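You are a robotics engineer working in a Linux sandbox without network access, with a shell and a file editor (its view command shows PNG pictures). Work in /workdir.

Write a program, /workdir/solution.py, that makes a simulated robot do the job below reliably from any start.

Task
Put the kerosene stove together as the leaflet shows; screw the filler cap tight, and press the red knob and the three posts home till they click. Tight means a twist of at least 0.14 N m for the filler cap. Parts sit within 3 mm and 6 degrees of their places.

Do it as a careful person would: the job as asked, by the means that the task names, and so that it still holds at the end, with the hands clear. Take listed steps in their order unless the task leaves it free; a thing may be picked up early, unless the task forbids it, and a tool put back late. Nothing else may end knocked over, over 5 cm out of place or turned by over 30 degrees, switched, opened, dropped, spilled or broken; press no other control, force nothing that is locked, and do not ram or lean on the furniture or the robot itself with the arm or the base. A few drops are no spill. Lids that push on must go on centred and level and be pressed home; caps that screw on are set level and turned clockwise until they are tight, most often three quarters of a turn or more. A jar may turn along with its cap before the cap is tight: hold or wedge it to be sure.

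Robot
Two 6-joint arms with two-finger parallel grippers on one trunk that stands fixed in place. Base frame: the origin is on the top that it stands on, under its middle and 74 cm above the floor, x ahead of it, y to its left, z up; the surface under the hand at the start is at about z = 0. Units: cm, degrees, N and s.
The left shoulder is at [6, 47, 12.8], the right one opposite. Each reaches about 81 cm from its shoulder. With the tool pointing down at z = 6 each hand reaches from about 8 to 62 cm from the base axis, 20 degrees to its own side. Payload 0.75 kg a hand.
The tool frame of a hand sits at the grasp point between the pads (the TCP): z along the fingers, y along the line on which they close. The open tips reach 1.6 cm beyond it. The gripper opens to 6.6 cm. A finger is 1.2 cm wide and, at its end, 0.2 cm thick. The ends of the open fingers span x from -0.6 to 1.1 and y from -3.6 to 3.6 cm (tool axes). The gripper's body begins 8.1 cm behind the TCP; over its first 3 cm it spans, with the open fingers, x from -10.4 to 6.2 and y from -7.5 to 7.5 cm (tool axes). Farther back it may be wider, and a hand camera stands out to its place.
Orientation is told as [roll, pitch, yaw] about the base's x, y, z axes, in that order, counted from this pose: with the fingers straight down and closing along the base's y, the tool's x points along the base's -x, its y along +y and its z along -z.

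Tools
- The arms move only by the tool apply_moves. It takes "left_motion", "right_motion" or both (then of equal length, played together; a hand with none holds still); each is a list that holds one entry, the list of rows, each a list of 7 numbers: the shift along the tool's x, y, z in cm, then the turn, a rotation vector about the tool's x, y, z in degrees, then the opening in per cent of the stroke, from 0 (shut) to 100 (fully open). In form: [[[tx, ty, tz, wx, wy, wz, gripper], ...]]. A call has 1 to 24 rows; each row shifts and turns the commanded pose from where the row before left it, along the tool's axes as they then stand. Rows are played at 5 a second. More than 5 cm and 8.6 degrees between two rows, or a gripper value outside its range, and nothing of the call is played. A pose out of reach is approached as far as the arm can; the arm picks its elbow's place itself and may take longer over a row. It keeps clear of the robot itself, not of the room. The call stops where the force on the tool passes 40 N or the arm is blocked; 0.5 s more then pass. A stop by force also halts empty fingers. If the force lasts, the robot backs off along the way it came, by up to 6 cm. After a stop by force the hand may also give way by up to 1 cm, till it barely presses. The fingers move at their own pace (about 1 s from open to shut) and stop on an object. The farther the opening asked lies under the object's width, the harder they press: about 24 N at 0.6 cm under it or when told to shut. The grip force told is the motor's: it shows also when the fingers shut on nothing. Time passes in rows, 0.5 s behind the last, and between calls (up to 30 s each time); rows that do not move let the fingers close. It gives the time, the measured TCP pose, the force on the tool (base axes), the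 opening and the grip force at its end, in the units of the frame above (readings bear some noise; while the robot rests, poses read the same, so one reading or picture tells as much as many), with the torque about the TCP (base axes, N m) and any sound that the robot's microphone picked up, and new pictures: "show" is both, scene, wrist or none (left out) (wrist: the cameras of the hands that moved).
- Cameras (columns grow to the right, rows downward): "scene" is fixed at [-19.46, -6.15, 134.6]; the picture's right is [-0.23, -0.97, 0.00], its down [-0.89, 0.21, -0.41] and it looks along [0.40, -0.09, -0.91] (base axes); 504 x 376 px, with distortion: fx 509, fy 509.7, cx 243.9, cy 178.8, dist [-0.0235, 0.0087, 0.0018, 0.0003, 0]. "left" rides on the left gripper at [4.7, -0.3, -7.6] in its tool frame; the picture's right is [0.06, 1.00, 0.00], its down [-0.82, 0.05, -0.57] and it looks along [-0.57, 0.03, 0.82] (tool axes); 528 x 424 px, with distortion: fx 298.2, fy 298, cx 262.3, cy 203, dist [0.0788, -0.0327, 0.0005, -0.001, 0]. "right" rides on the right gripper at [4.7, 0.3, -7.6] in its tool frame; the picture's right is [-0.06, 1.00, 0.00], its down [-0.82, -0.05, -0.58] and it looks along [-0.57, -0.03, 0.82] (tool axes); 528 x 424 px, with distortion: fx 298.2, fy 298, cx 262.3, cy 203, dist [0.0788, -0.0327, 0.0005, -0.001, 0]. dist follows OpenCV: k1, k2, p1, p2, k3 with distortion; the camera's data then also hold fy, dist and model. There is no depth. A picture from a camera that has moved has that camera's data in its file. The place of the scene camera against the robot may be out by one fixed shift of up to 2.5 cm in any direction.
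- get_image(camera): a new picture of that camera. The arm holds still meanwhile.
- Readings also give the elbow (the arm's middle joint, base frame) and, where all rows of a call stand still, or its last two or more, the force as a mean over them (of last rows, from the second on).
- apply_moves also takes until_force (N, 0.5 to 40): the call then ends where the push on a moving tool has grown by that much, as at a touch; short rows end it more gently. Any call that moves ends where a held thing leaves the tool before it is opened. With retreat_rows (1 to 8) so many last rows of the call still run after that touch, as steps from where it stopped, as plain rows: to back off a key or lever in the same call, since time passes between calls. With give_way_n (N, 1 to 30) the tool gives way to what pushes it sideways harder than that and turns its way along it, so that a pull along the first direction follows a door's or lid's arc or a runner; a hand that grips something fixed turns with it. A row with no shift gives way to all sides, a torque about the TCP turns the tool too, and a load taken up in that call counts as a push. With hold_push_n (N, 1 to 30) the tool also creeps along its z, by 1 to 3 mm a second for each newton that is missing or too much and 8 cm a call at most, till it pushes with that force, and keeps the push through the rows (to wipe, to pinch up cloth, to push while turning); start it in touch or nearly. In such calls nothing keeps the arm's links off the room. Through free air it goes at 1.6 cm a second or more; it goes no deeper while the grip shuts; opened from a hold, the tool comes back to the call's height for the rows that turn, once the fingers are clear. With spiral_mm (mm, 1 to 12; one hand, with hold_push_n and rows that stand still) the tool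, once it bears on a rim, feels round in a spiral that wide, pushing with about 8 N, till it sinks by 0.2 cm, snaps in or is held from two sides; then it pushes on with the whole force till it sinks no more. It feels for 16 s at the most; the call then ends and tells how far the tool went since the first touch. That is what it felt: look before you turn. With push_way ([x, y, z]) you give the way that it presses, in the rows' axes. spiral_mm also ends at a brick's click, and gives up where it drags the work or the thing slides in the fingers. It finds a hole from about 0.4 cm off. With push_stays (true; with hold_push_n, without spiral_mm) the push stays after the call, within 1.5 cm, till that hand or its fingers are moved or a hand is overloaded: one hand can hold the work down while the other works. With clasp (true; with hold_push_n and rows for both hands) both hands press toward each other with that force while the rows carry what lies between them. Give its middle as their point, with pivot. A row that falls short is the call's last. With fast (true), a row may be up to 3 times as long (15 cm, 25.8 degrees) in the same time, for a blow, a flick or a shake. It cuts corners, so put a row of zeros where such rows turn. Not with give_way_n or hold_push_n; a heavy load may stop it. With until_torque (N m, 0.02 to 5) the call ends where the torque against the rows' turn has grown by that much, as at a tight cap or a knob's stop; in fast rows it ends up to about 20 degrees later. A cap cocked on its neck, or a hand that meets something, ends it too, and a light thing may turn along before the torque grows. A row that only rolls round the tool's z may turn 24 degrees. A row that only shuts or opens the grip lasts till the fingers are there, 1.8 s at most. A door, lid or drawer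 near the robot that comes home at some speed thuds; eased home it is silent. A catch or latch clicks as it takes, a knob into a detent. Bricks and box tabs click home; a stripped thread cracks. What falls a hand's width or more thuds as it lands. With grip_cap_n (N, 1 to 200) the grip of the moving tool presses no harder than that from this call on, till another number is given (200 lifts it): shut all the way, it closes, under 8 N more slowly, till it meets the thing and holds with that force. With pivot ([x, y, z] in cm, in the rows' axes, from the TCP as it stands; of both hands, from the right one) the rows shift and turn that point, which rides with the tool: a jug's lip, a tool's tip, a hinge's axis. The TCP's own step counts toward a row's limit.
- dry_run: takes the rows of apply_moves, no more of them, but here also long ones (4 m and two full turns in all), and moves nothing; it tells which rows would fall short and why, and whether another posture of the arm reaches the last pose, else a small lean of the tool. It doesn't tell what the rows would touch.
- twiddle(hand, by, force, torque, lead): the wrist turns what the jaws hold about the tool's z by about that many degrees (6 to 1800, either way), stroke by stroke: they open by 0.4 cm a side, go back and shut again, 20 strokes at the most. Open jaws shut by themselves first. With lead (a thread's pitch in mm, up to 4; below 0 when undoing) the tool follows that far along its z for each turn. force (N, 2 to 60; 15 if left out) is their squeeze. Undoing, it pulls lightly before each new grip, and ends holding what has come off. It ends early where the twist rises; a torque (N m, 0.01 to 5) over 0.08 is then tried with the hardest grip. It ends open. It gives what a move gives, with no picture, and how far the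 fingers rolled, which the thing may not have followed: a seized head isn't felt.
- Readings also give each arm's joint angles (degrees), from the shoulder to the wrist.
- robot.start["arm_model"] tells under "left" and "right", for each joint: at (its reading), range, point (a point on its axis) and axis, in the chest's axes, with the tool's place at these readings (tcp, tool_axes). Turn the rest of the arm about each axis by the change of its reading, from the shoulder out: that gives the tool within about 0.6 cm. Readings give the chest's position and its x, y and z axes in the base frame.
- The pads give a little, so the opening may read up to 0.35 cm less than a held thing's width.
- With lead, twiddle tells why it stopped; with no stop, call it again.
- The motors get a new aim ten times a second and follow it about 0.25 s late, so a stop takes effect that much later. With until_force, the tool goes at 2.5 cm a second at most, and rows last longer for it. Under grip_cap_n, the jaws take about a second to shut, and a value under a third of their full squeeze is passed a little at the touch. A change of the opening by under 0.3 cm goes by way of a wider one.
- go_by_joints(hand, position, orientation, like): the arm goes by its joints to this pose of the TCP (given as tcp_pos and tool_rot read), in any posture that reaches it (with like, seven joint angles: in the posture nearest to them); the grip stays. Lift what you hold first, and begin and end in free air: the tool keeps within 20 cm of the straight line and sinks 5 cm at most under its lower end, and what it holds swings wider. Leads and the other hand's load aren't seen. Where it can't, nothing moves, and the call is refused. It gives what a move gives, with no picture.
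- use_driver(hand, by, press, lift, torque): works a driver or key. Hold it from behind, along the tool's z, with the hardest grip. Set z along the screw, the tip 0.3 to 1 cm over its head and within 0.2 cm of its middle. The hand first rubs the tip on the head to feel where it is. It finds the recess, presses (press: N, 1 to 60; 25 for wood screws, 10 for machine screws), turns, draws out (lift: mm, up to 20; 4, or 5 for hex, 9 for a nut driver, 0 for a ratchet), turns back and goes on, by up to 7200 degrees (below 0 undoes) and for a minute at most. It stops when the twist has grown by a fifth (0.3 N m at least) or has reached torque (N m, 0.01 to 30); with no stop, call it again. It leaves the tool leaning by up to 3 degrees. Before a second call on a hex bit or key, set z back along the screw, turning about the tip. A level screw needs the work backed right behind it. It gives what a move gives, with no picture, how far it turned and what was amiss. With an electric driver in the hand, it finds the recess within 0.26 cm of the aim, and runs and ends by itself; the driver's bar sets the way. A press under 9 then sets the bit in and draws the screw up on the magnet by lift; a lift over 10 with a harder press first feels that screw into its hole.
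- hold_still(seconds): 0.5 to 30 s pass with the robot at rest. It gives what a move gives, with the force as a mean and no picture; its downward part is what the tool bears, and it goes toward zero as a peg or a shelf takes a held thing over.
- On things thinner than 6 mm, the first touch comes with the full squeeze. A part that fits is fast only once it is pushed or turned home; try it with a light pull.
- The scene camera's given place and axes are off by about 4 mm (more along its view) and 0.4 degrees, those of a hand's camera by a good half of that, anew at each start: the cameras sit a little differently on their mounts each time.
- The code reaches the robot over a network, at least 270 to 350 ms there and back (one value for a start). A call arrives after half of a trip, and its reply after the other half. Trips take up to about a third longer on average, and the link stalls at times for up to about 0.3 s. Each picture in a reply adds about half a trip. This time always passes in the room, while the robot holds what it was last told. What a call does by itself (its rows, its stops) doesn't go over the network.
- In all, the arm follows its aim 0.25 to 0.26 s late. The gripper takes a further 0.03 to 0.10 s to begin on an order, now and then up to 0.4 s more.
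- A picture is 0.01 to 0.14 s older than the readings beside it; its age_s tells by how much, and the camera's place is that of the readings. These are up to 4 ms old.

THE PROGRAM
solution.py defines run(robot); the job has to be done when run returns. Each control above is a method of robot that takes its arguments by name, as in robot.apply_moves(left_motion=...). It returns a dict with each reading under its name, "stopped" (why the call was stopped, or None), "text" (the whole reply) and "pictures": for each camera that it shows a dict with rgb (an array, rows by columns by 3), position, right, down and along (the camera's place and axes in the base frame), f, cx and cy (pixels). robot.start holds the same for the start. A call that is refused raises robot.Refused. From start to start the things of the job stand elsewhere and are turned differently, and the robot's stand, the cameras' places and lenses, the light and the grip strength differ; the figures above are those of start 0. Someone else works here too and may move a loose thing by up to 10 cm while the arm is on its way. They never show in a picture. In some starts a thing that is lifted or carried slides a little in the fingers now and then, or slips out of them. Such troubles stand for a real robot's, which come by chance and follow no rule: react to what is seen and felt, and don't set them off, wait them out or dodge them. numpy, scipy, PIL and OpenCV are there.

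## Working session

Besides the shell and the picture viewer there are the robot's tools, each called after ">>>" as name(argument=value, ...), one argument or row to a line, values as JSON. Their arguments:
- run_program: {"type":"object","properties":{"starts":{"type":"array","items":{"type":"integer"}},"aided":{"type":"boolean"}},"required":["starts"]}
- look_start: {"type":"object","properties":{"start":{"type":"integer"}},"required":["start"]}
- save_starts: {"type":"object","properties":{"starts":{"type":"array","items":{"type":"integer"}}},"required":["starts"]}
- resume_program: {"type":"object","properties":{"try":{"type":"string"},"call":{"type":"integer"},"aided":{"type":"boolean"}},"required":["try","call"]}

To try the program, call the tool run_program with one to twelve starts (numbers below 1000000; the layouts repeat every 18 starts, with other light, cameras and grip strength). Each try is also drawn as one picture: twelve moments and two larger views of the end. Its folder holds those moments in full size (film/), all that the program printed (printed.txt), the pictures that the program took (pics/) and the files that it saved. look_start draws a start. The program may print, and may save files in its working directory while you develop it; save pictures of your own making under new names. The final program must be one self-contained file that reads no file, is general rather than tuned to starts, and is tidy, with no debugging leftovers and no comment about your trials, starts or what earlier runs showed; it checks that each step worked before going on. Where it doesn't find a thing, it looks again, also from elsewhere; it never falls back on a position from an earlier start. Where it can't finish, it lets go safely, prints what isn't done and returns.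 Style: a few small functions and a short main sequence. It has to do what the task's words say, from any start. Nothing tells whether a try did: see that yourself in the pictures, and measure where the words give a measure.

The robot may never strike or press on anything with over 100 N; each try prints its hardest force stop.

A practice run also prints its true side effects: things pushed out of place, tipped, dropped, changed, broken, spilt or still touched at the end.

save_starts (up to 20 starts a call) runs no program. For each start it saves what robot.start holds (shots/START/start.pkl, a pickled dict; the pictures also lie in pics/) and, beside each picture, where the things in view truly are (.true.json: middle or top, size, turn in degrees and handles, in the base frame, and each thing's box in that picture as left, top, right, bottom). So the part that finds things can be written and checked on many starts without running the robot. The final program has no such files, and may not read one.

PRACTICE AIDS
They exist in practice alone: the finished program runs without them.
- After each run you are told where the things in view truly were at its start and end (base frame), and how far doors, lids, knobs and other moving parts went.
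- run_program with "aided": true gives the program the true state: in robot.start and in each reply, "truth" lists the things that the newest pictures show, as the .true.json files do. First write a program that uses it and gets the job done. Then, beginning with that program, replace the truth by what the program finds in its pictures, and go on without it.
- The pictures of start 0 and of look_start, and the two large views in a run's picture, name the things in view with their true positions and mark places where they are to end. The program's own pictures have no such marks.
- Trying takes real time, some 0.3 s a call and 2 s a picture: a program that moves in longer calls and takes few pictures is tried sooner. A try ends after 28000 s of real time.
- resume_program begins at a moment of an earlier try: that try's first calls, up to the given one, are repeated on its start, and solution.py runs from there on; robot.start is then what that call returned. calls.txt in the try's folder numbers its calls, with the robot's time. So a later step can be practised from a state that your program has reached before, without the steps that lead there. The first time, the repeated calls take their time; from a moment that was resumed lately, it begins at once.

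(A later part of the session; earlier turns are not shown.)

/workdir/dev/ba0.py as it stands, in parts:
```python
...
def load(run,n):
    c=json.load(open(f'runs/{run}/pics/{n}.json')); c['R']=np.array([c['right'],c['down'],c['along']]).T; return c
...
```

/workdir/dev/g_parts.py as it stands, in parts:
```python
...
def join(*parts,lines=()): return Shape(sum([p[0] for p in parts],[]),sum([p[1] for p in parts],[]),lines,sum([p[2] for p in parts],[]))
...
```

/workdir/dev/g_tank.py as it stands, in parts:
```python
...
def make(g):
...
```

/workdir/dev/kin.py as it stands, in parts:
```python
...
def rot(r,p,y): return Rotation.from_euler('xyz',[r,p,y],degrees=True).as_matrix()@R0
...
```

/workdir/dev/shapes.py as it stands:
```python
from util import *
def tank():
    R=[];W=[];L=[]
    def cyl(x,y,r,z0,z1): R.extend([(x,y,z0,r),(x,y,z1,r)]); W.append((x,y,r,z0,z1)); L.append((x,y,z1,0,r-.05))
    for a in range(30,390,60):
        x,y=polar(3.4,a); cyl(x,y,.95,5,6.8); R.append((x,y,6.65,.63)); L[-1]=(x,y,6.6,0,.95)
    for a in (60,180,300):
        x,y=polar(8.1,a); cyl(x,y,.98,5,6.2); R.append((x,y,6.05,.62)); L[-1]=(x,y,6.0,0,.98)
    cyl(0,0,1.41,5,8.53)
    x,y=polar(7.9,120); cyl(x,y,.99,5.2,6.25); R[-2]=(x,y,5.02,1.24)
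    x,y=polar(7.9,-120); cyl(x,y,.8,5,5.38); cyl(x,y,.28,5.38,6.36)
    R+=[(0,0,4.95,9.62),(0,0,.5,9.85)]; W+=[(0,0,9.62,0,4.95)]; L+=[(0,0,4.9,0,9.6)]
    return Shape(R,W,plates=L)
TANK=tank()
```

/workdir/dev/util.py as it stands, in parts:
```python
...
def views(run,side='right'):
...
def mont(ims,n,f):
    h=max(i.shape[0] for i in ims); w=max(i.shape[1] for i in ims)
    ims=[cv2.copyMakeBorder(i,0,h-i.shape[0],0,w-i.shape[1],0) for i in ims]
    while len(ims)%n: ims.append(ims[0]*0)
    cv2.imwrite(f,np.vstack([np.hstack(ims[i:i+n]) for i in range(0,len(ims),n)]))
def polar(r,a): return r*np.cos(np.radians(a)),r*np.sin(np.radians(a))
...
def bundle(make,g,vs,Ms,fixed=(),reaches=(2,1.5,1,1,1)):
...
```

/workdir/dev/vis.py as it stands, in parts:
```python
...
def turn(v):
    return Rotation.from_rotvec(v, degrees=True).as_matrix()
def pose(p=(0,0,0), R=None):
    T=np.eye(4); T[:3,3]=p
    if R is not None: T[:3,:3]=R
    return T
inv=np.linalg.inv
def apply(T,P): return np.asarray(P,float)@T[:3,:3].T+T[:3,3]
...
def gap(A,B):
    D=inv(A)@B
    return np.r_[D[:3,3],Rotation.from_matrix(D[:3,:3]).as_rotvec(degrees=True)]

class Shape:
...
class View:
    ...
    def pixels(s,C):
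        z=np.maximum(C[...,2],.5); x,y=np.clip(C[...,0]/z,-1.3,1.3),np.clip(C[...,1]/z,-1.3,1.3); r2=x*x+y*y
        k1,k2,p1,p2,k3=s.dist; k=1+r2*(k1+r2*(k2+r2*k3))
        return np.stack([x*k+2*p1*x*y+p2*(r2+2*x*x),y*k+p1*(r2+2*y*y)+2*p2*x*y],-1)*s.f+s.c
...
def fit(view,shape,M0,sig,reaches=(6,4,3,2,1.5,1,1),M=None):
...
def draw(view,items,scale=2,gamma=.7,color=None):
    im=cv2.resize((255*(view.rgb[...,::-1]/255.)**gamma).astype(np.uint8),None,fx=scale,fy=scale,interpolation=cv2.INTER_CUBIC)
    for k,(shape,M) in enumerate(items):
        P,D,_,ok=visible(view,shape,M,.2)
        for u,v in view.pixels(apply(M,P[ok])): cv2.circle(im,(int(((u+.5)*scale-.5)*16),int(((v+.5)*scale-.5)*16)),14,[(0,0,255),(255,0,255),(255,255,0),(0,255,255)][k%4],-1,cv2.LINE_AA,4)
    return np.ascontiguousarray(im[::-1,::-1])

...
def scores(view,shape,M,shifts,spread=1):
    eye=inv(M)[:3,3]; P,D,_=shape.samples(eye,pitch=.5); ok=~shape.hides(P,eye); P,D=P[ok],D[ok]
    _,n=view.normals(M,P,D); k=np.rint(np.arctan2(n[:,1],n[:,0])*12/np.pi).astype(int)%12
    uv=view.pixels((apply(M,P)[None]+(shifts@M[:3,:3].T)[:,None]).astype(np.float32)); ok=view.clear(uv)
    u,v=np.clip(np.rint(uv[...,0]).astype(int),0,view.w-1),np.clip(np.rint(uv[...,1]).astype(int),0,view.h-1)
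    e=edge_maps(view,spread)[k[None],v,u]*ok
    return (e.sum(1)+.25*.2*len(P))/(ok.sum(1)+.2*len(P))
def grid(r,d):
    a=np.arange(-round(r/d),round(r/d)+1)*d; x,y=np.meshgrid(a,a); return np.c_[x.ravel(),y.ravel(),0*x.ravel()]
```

View /workdir/v/a.png

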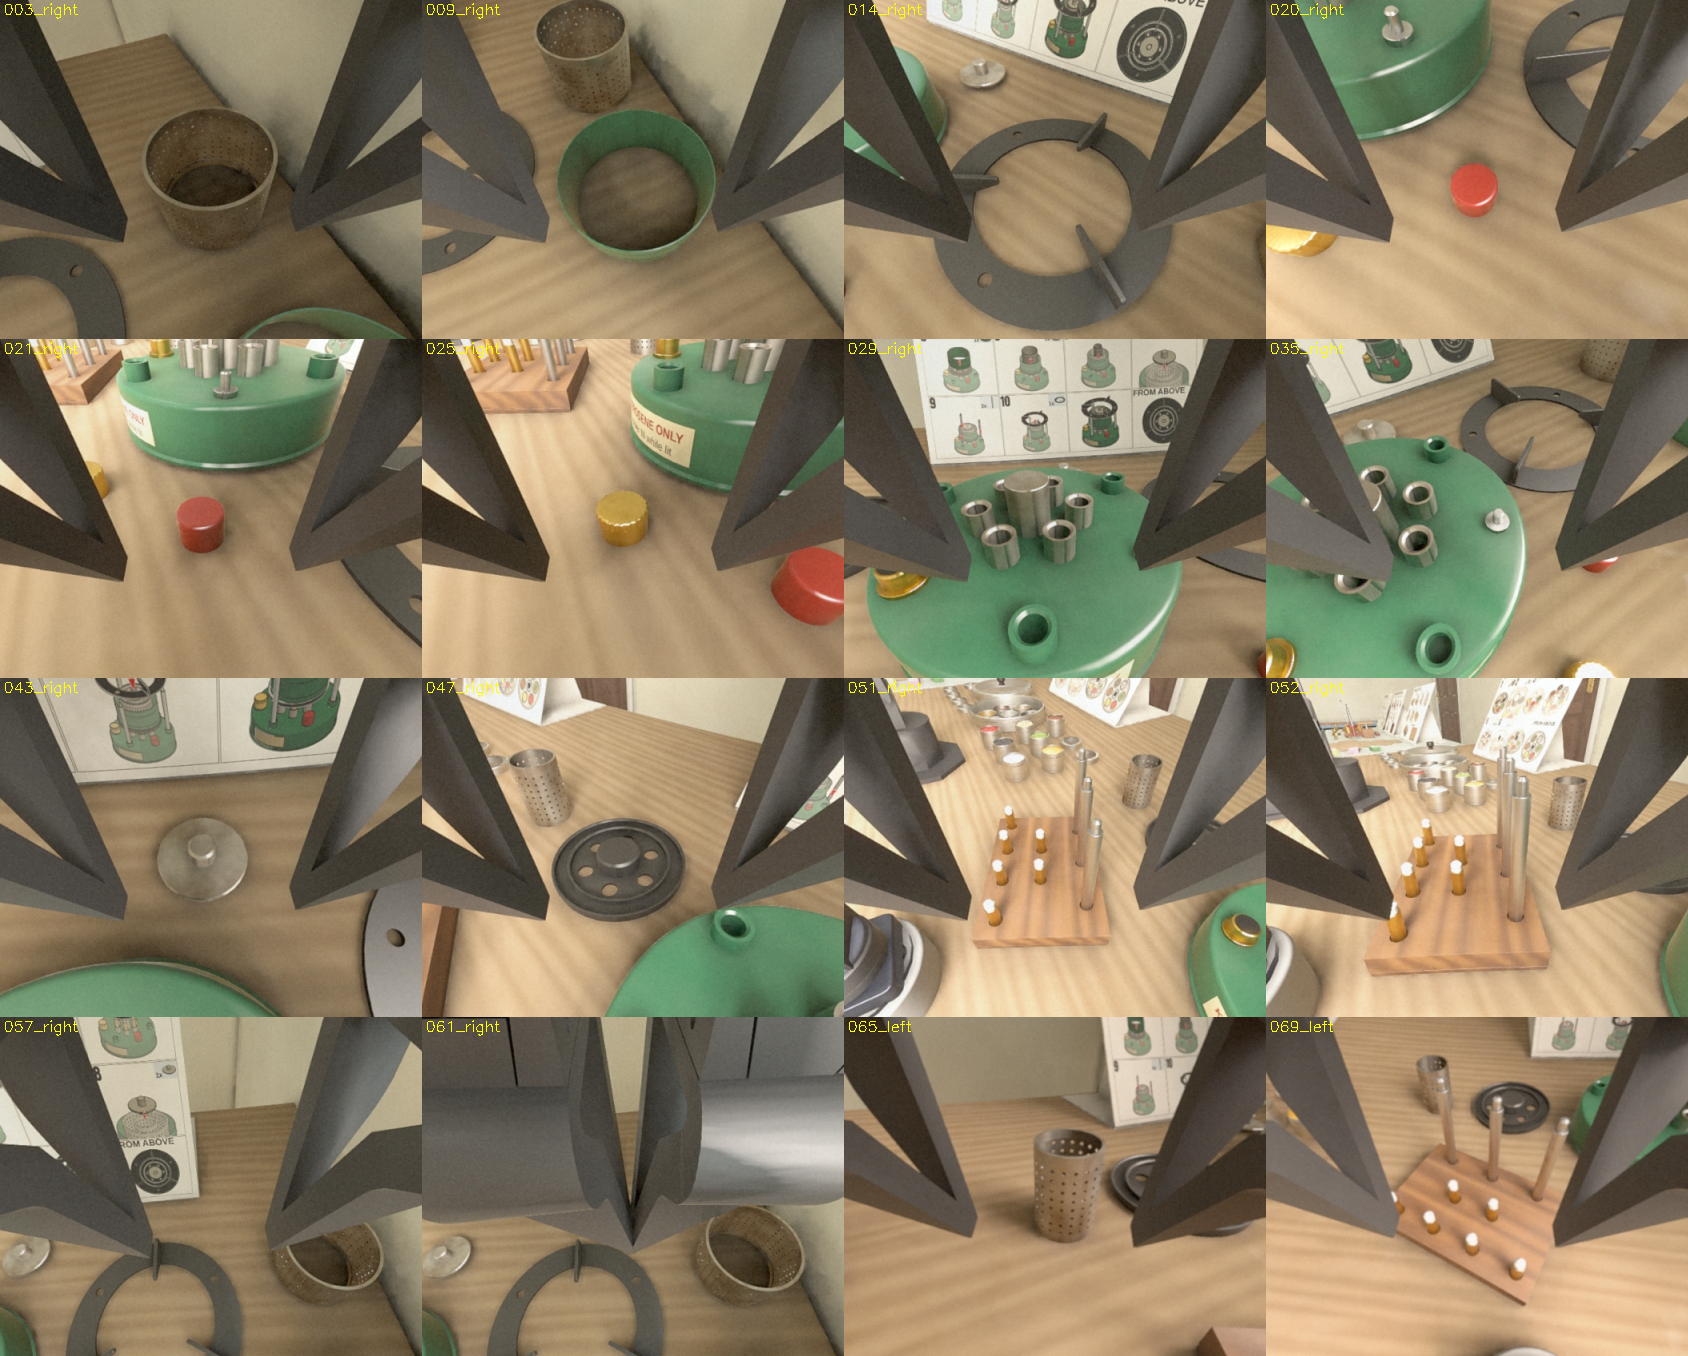

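```bash
cd /workdir; python3 - <<'E'
import cv2,numpy as np,pickle
L=pickle.load(open('runs/004_start4/log.pkl','rb'))
ims=[]
for l in L:
    r=l['r']
    if 'right' in r.get('pictures',{}) and l['side']=='right' and (l['cmd'][2]<100 or len(ims)==0 and r['clock']>100):
        print(l['cmd'][2],r['right_width'],r['clock'])
for f in ['055','057','058','059','061']:
    im=cv2.imread(f'runs/004_start4/pics/{f}_right.png')[::-1,::-1]
    im=(255*(im/255.)**.6).astype(np.uint8); im=cv2.resize(im[:330],None,fx=1.6,fy=1.6,interpolation=cv2.INTER_CUBIC)
    for x in range(0,528,50): cv2.line(im,(int(x*1.6),0),(int(x*1.6),8),(0,255,255)); cv2.putText(im,str(x),(int(x*1.6),20),0,.4,(0,255,255))
    for y in range(50,330,50): cv2.line(im,(0,int(y*1.6)),(8,int(y*1.6)),(0,255,255)); cv2.putText(im,str(y),(10,int(y*1.6)),0,.4,(0,255,255))
    ims.append(im)
ims.append(ims[0]*0)
cv2.imwrite('v/a.png',np.vstack([np.hstack(ims[i:i+2]) for i in (0,2,4)]))
E
```

```text
100 6.59 104.7
70 4.61 106.9
40 2.6 109.1
20 1.3 111.3
0 0.0 113.5
```

View /workdir/v/a.png

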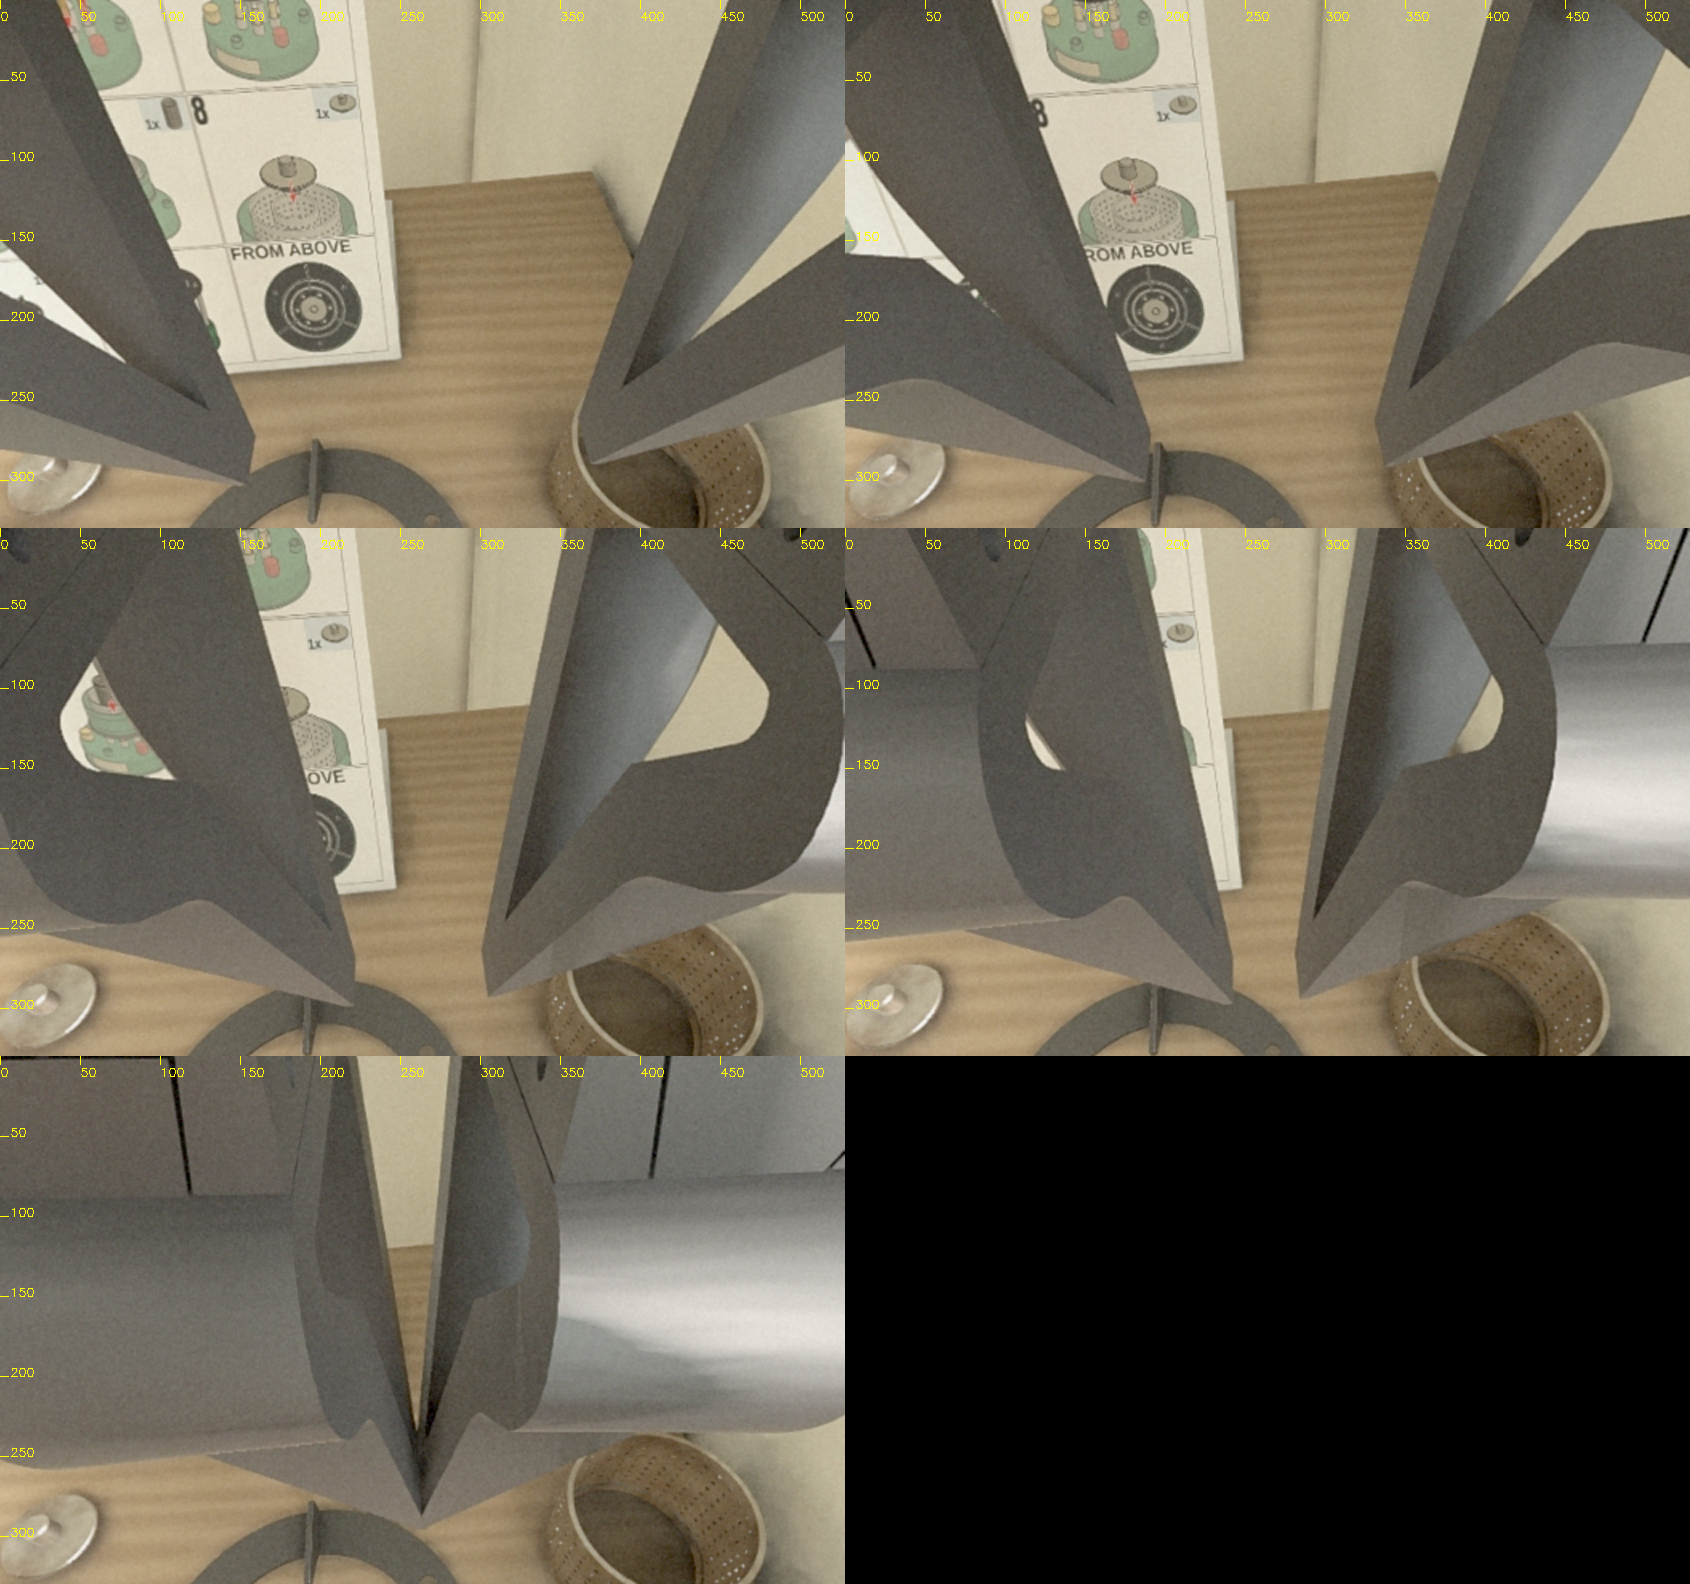

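```bash
cd /workdir/dev; cat > g_fing.py <<'E'
from util import *; from kin import *
def fingers(g,w):
    L=[]
    for s in (-1,1):
        p=lambda k:(g[k+'x'],s*(w/2+g[k+'y']),g[k+'z'])
        L+=[(p('a'),p('b')),(p('b'),p('c')),(p('a'),p('d'))]
    return Shape(lines=L)
vs=[v for v in views('004_start4') if v.r['clock']>104][:4]
def ray(v,u,w):
    X=inv(pose(v.r['right_tcp_pos'],rot(*v.r['right_tool_rot'])))@v.read
    p=cv2.undistortPoints(np.array([[[527-u,423-w]]],float),np.array([[v.f[0],0,v.c[0]],[0,v.f[1],v.c[1]],[0,0,1]]),v.dist)[0,0]
    return X[:3,3],X[:3,:3]@np.r_[p,1]
def tri(v,l,r,sep):
    (o,a),(o,b)=ray(v,*l),ray(v,*r)
    s=least_squares(lambda t:(t[0]*a-t[1]*b)-[0,sep,0],[10,10]).x
    return o+s[0]*a,o+s[1]*b
print('near',tri(vs[0],(154,303),(370,290),6.59),tri(vs[2],(221,299),(305,293),2.6))
print('far',tri(vs[0],(159,272),(361,257),6.59),tri(vs[2],(222,273),(301,264),2.6))
g=dict(ax=.6,ay=0,az=1.6,bx=-.5,by=0,bz=1.3,cx=-.8,cy=.3,cz=-3.5,dx=2.,dy=1.5,dz=-2.5)
obs={0:dict(a=[(154,303),(370,290)],b=[(159,272),(361,257)],c=[(35,0),(455,0)],d=[(0,278),(527,233)]),
     1:dict(a=[(188,301),(338,292)],b=[(191,269),(331,264)],c=[(92,0),(406,0)],d=[(0,265),(527,224)]),
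     2:dict(a=[(221,299),(305,293)],b=[(222,273),(301,264)],c=[(149,0),(365,0)],d=[(38,254),(480,240)]),
     3:dict(a=[(242,298),(285,295)],b=[(242,270),(281,267)],c=[(180,0),(319,0)],d=[(78,252),(445,232)])}
keys=[k for k in g if k not in('cz','dz')]
def res(x):
    G={**g,**dict(zip(keys,x))}; out=[]
    for i,o in obs.items():
        v=vs[i]; w=v.r['right_width']; M=inv(v.read)@pose(v.r['right_tcp_pos'],rot(*v.r['right_tool_rot']))@pose([0,x[-1],0])
        for j,s in enumerate((1,-1)):
            uv={k:np.array([527,423])-v.pixels(apply(M,(G[k+'x'],s*(w/2+G[k+'y']),G[k+'z']))) for k in 'abcd'}
            out+=[*(uv['a']-o['a'][j]),*(uv['b']-o['b'][j])]
            for k,b in (('c','b'),('d','a')):
                d=uv[k]-uv[b]; d/=np.linalg.norm(d); e=o[k][j]-uv[b]; out.append((d[0]*e[1]-d[1]*e[0])*.5)
    return np.array(out)
s=least_squares(res,[g[k] for k in keys]+[0],loss='soft_l1'); g.update(zip(keys,s.x)); print({k:round(float(x),2) for k,x in g.items()},s.x[-1],np.abs(s.fun).max())
ims=[]
for v in vs:
    v.free[:]=True; M=inv(v.read)@pose(v.r['right_tcp_pos'],rot(*v.r['right_tool_rot']))@pose([0,s.x[-1],0]); ims.append(draw(v,[(fingers(g,v.r['right_width']),M)],1.5)[:500])
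mont(ims,2,'/workdir/v/a.png')
E
python3 g_fing.py
```

```text
near (array([1.36, 3.44, 1.3 ]), array([ 1.35, -3.15,  1.3 ])) (array([1.33, 1.47, 1.37]), array([ 1.3 , -1.13,  1.36]))
far (array([0.35, 3.44, 1.3 ]), array([ 0.24, -3.14,  1.25])) (array([0.47, 1.46, 1.37]), array([ 0.33, -1.13,  1.3 ]))
{'ax': 1.35, 'ay': 0.01, 'az': 1.33, 'bx': 0.36, 'by': -0.01, 'bz': 1.33, 'cx': -1.42, 'cy': 0.5, 'cz': -3.5, 'dx': 1.8, 'dy': 2.61, 'dz': -2.5} 0.15430771283993866 5.202564553175851
```

View /workdir/v/a.png

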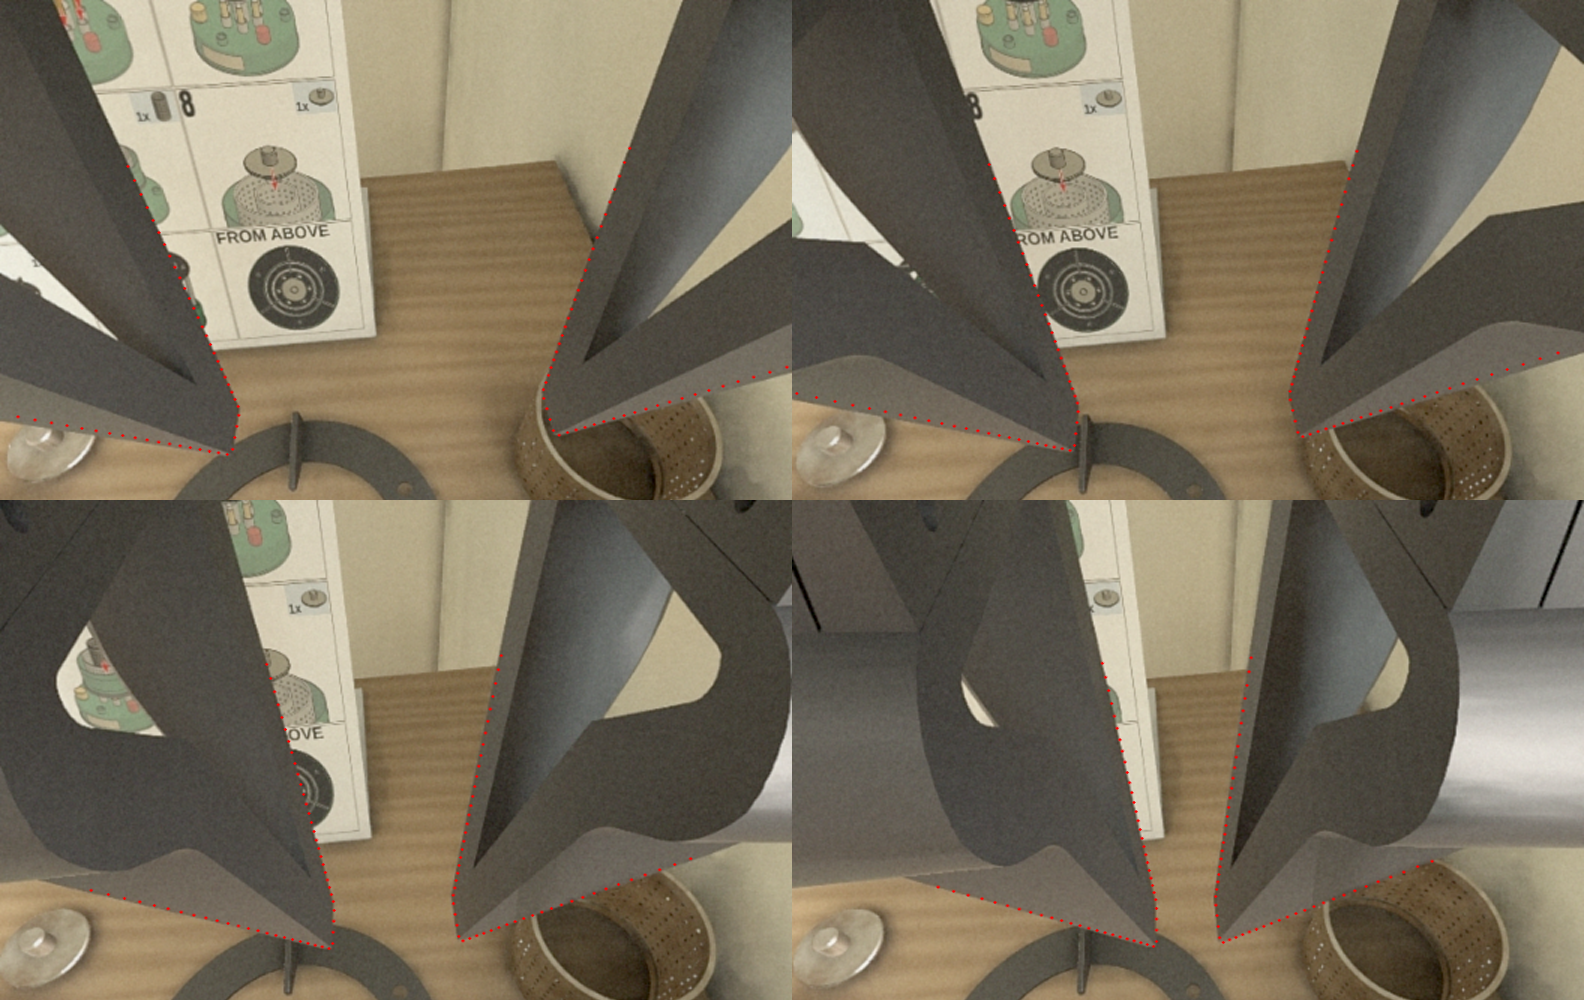

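```bash
cd /workdir/dev; cat > g_fing2.py <<'E'
from util import *; from kin import *
def fingers(g,w=6.59):
    L=[]
    for s in (-1,1):
        p=lambda k:(g[k+'x'],s*(w/2+g[k+'y']),g[k+'z'])
        L+=[(p('a'),p('b')),(p('b'),p('c')),(p('a'),p('d'))]
    return Shape(lines=L)
g={'ax': 1.1, 'ay': 0.0, 'az': 1.6, 'bx': 0.11, 'by': 0, 'bz': 1.6, 'cx': -1.67, 'cy': 0.5, 'cz': -3.23, 'dx': 1.55, 'dy': 2.61, 'dz': -2.23}
vs=[];Ms=[];M0s=[]
for s in range(18):
    st=pickle.load(open(f'/workdir/shots/{s}/start.pkl','rb'))
    for side in ('right','left'):
        v=View(st['pictures'][side]); M0=inv(v.read)@pose(st[side+'_tcp_pos'],rot(*st[side+'_tool_rot']))
        sh=fingers(g); best=max((fit(v,sh,M0,[.3,.3,.3,.3,.3,.3],(6,4,3,2,1.5,1,1),M0@pose([x,y,0])) for x in (-.3,0,.3) for y in (-.3,0,.3)),key=lambda r:r[1])
        print(s,side,gap(M0,best[0]),round(best[1],2)); vs.append(v); Ms.append(best[0]); M0s.append(M0)
G=np.array([gap(a,b) for a,b in zip(M0s,Ms)]); print(G[::2].mean(0),G[1::2].mean(0),G.std(0))
g,Ms=bundle(fingers,g,vs,Ms,('ax','ay','az','by','bz','cz','dz','cy','dy'))
G=np.array([gap(a,b) for a,b in zip(M0s,Ms)]); print(G.mean(0),G.std(0))
E
python3 g_fing2.py
cat > g3.py <<'E'
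from g_parts import *
def ld(f):
    out=[]
    for p,T,fr in pickle.load(open(f,'rb')): v=View(p,T); v.free=fr; out.append(v)
    return out
V4,V9=ld('v4.pkl'),ld('v9.pkl')
def up(v,s=2.2): return cv2.resize((255*(v.rgb[::-1,::-1,::-1]/255.)**.6).astype(np.uint8),None,fx=s,fy=s,interpolation=cv2.INTER_CUBIC)
if __name__=='__main__': mont([up(V4[i],2)[100:800,200:900] for i in (25,26,5,6,7,8)],3,'/workdir/v/a.png')
E
python3 g3.py
```

```text
0 right [ 0.15 -0.19 -0.26 -0.01 -0.04  0.01] 0.64
0 left [-0.1  -0.37  0.31 -0.01  0.    0.05] 0.55
1 right [-0.27 -0.33  0.24  0.01 -0.02 -0.01] 0.61
1 left [-0.42 -0.05  0.17  0.03 -0.01  0.01] 0.73
2 right [-0.33  0.05  0.13  0.02 -0.02 -0.08] 0.67
2 left [-0.1  -0.1   0.14  0.02 -0.    0.03] 0.69
3 right [-0.3  -0.35  0.43 -0.01 -0.02 -0.01] 0.68
3 left [-0.08 -0.25  0.1  -0.02 -0.    0.04] 0.7
4 right [ 0.25  0.15 -0.05 -0.02 -0.02 -0.  ] 0.65
4 left [-0.36  0.18  0.03  0.05  0.   -0.05] 0.76
5 right [-0.23 -0.07  0.02  0.01 -0.02 -0.  ] 0.63
5 left [-0.42 -0.09  0.28  0.01  0.01  0.01] 0.62
6 right [-0.49  0.12  0.22  0.01 -0.02 -0.05] 0.67
6 left [-0.12  0.01 -0.23  0.05 -0.03 -0.04] 0.68
7 right [-0.4  -0.18  0.39 -0.   -0.01 -0.02] 0.62
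7 left [-0.49 -0.11  0.1   0.05 -0.01 -0.03] 0.8
8 right [-0.32 -0.23  0.01 -0.11  0.01  0.14] 0.67
8 left [ 0.37 -0.12 -0.17  0.05 -0.02 -0.01] 0.59
9 right [-0.3   0.05  0.05  0.   -0.03 -0.01] 0.68
9 left [-0.32 -0.02  0.08 -0.01 -0.02  0.05] 0.76
10 right [ 0.14  0.12  0.29  0.03  0.   -0.01] 0.6
10 left [-0.38 -0.2  -0.02  0.   -0.04  0.03] 0.75
11 right [-0.46  0.26 -0.21  0.03  0.01 -0.02] 0.48
11 left [-0.4  -0.31  0.09  0.07  0.   -0.12] 0.58
12 right [ 0.03  0.18 -0.04 -0.01 -0.02 -0.02] 0.68
12 left [-0.55 -0.04  0.21  0.02  0.01 -0.01] 0.45
13 right [-0.47  0.02 -0.02  0.06 -0.02 -0.11] 0.71
13 left [-0.5   0.08  0.05  0.05 -0.02  0.  ] 0.74
14 right [ 0.02  0.12  0.02  0.   -0.03  0.02] 0.58
14 left [-0.17  0.04  0.27  0.03 -0.02  0.  ] 0.76
15 right [-0.4  -0.31  0.09  0.01  0.   -0.02] 0.65
15 left [-0.23 -0.11 -0.12 -0.01 -0.01  0.05] 0.68
16 right [-0.23  0.26  0.02  0.04 -0.03 -0.03] 0.64
16 left [ 0.08 -0.16  0.    0.05 -0.02 -0.01] 0.62
17 right [-0.17 -0.17 -0.01 -0.03 -0.01  0.07] 0.67
17 left [-0.22  0.18  0.1   0.06  0.01 -0.06] 0.65
[-0.21 -0.03  0.07  0.   -0.02 -0.01] [-0.24 -0.08  0.08  0.03 -0.01 -0.  ] [0.23 0.17 0.16 0.03 0.01 0.05]
{'ax': 1.1, 'ay': 0.0, 'az': 1.6, 'bx': 0.055, 'by': 0.0, 'bz': 1.6, 'cx': -1.716, 'cy': 0.5, 'cz': -3.23, 'dx': 1.606, 'dy': 2.61, 'dz': -2.23} [0.75 0.69 0.71 0.83 0.76 0.8  0.77 0.81 0.76 0.83 0.69 0.72 0.72 0.79 0.68 0.88 0.7  0.72 0.75 0.86 0.71 0.87 0.47 0.62 0.79 0.49 0.74 0.82 0.69 0.87 0.76 0.78 0.74 0.76 0.71 0.73]
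[-0.21 -0.05 -0.07  0.13  0.03  0.05] [0.23 0.17 0.18 0.25 0.25 0.2 ]
```

View /workdir/v/a.png

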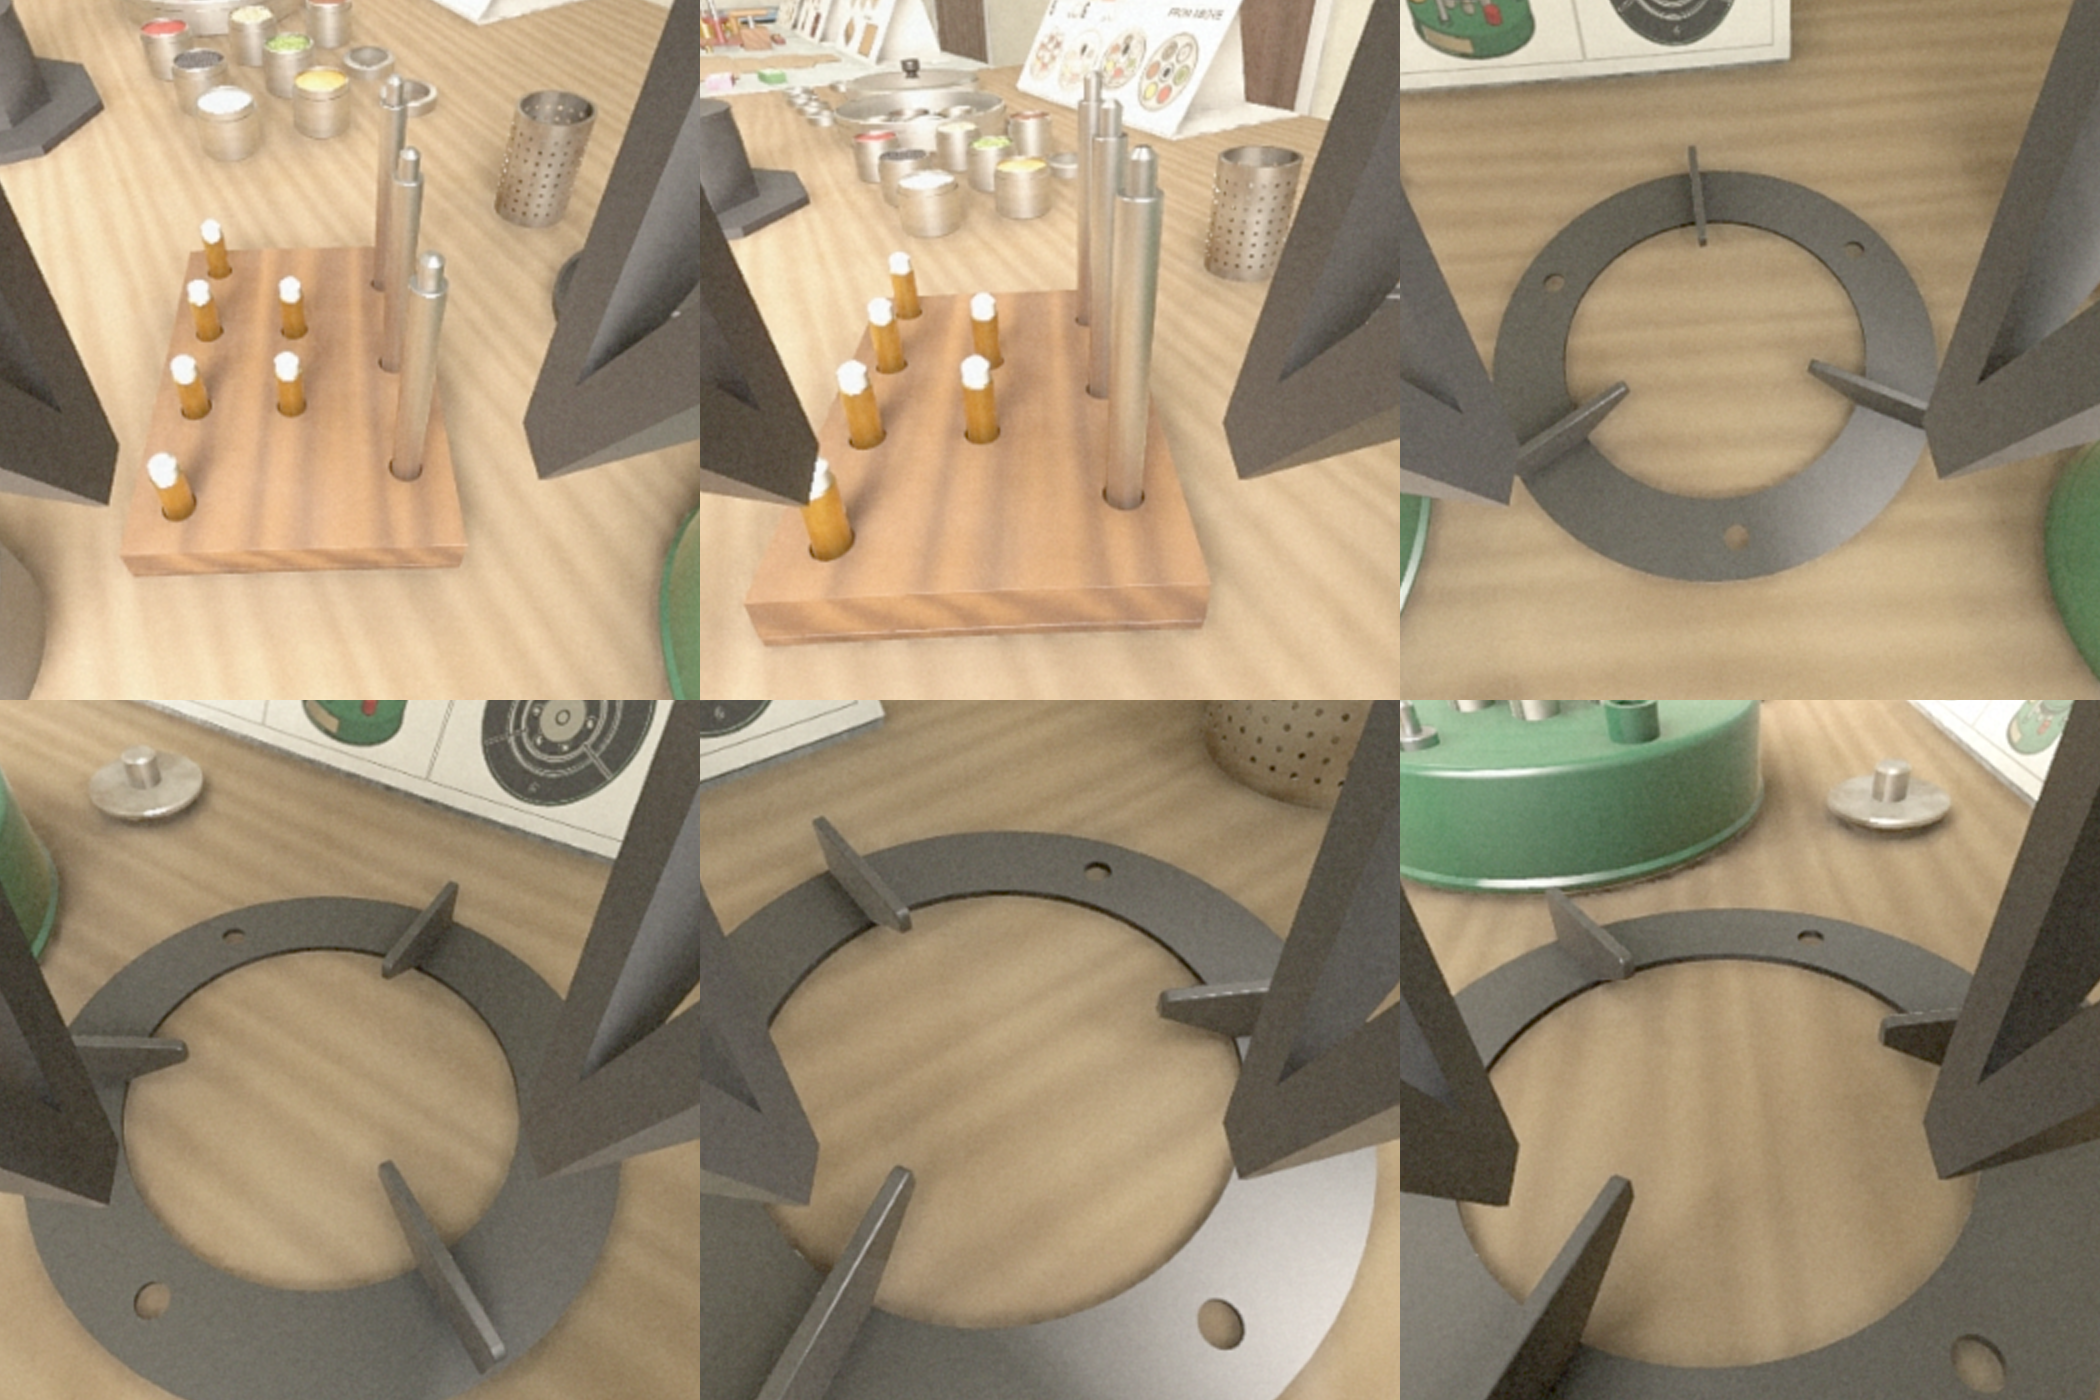

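```bash
cd /workdir/dev; cat > g4.py <<'E'
from g3 import *
def ray(v,u,w):
    p=cv2.undistortPoints(np.array([[[527-u,423-w]]],float),np.array([[v.f[0],0,v.c[0]],[0,v.f[1],v.c[1]],[0,0,1]]),v.dist)[0,0]
    return v.T[:3,3],v.T[:3,:3]@np.r_[p,1]
def tri(*obs):
    A=np.zeros((3,3));b=np.zeros(3)
    for k,X,Y in obs:
        v=V4[(25,26,5,6,7,8)[k]]; o,d=ray(v,(X-700*(k%3)+200)/2-.25,(Y-700*(k//3)+100)/2-.25); d/=np.linalg.norm(d); Q=np.eye(3)-np.outer(d,d); A+=Q; b+=Q@o
    return np.linalg.solve(A,b)
print('corners',tri((0,121,551),(1,747,604)),tri((0,466,545),(1,1211,583)),tri((0,133,577),(1,763,645)),tri((0,162,460),(1,820,460)),tri((0,405,470),(1,1124,497)))
def ring(g):
    L=[]
    for a in (0,120,240):
        R=turn([0,0,a]); t=g['t']
        for s in (-t,t): L+=[(R@(g['f0'],s,g['fz']),R@(g['f1'],s,g['fz']))]
        L+=[(R@(g['f0'],-t,g['fz']),R@(g['f0'],t,g['fz'])),(R@(g['f1'],-t,g['fz']),R@(g['f1'],t,g['fz']))]
    return join(cyl(0,0,g['R'],0,g['h'],False),cyl(0,0,g['r'],0,g['h'],False),([(*polar(8.1,a),g['h'],g['hr']) for a in (60,180,300)],[],[(0,0,g['h'],g['r'],g['R'])]),lines=L)
c=np.array([38.7,-39.4,0])
for name,o in (('in top',[(2,1811,364),(3,385,1166),(4,903,1170),(5,1621,1178)]),('in0 top',[(2,1703,240),(3,386,970),(4,904,913),(5,1627,962)]),('in0 low',[(3,389,978),(4,906,929),(5,1627,977)]),('out0 top',[(2,1692,147),(3,454,883),(4,819,819),(5,1554,891)]),('out0 low',[(3,450,917),(4,828,861),(5,1562,923)])):
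    p=tri(*o); print(name,p-c,np.hypot(*(p-c)[:2]))
ims=[]
def do(name,make,g,fixed,items,reaches=(4,3,3,2,2,1.5,1,1,1)):
    vs=[v for v,*_ in items]; Ms=[]
    for v,x,y,a in items:
        M=inv(v.T)@pose([x,y,0],turn([0,0,a])); G=grid(.8,.1); M1=M@pose(G[scores(v,make(g),M,G,1).argmax()])
        Ms.append(fit(v,make(g),M,[.3,.3,.1,.3,.3,1.3],(3,2,1.5),M1)[0]); print(gap(M,Ms[-1]),end=' ')
    print(); print(name,end=' '); g,Ms=bundle(make,g,vs,Ms,fixed,reaches)
    for i in (0,-1): ims.append(draw(vs[i],[(make(g),Ms[i])],2)[100:800,200:900])
do('ring',ring,dict(R=9.5,r=6.3,h=.35,hr=.5,t=.2,f0=4.5,f1=9.3,fz=2.4),('R',),[(V9[i],39.5,-40,0) for i in (5,6,7,8)][::-1]+[(V4[i],38.7,-39.4,0) for i in (5,8,7,6)])
def rack(g):
    c=[(-g['x'],-g['y']),(g['x'],-g['y']),(g['x'],g['y']),(-g['x'],g['y'])]
    L=[((*c[i],g['h']),(*c[i-1],g['h'])) for i in range(4)]
    P=[]
    for (x,y) in RT: P+=[cyl(x,y,g['tr'],g['h'],g['tz']),cyl(x,y,g['wr'],g['tz'],g['wz'])]
    for x,y in RP: P+=[cyl(x,y,g['pr'],g['h'],g['pz']),cyl(x,y,g['nr'],g['pz'],g['nz'])]
    for p in P: p[0].pop(0)
    P+=[([(x,y,g['h'],g['hr']) for x,y in RT+RP],[],[])]
    return join(*P,lines=L)
st=pickle.load(open('/workdir/shots/4/start.pkl','rb'))
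T=json.load(open('/workdir/shots/4/pics/000_scene.true.json')); T=T if isinstance(T,list) else T.get('things',T)
for t in T:
    if t['name'] in('steel post','wick tube'): print(t)
po=np.array([t['centre'][:2] for t in T if t['name']=='steel post']); m=po.mean(0); d=po[po[:,1].argmax()]-m; a=np.degrees(np.arctan2(d[1],d[0]))-90
do('rack',rack,dict(x=6.5,y=10,h=2,tr=.6,tz=4.7,wr=.5,wz=5.5,pr=.6,pz=12.6,nr=.35,nz=13.7,hr=.7),(),[(V4[i],*(m-polar(4.5,a)),a) for i in (25,26)])
mont(ims,2,'/workdir/v/a.png')
E
python3 g4.py
```

```text
corners [8.46 0.51 1.24] [20.69 -5.85  2.11] [ 8.51 -0.05 -0.1 ] [11.33  1.    5.29] [20.33 -1.96  2.09]
in top [-1.78 -1.49  0.16] 2.3220644296666353
in0 top [ 0.2  -0.39  5.94] 0.4367491104559018
in0 low [-0.18 -0.55  5.46] 0.5763644785358053
out0 top [ 0.34 -0.72  8.77] 0.793473948509343
out0 low [-0.43 -0.93  7.67] 1.0230602107100686
[-0.05 -0.11 -0.05  0.05  0.1   0.03] [-0.07  0.12 -0.01 -0.05  0.01 -0.1 ] [-0.08 -0.05 -0.02 -0.01  0.09  0.11] [ 0.   -0.07  0.06 -0.02 -0.04  0.18] [-0.2  -0.01  0.2   0.02 -0.21  0.29] [-0.23 -0.22  0.08  0.05 -0.02 -0.15] [-0.26 -0.06  0.12 -0.07 -0.1   0.27] [-0.27 -0.11  0.16  0.06 -0.12  0.25] 
ring {'R': 9.5, 'r': 6.298, 'h': -0.001, 'hr': 0.47, 't': 0.189, 'f0': 4.186, 'f1': 9.308, 'fz': 2.066} [0.58 0.64 0.63 0.65 0.64 0.56 0.66 0.67]
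{'name': 'steel post', 'centre': [25.3, 8.9, 7.2], 'size': [1.2, 1.2, 13.3], 'yaw': 65.0, 'tilt': 0, 'foot_top_z': [0.5, 13.8], 'box': [221, 190, 227, 202]}
{'name': 'steel post', 'centre': [22.8, 3.5, 7.2], 'size': [1.2, 1.2, 13.3], 'yaw': 65.0, 'tilt': 0, 'foot_top_z': [0.5, 13.8], 'box': [242, 194, 246, 205]}
{'name': 'steel post', 'centre': [20.2, -1.9, 7.2], 'size': [1.2, 1.2, 13.3], 'yaw': 65.0, 'tilt': 0, 'foot_top_z': [0.5, 13.8], 'box': [261, 198, 267, 209]}
[-0.35 -0.19  0.08  0.01  0.19  0.02] [-0.39  0.17 -0.04 -0.16  0.06 -0.27] 
rack {'x': 6.423, 'y': 10.221, 'h': 2.163, 'tr': 0.56, 'tz': 4.722, 'wr': 0.508, 'wz': 5.388, 'pr': 0.61, 'pz': 12.622, 'nr': 0.415, 'nz': 13.605, 'hr': 0.707} [0.44 0.38]
```

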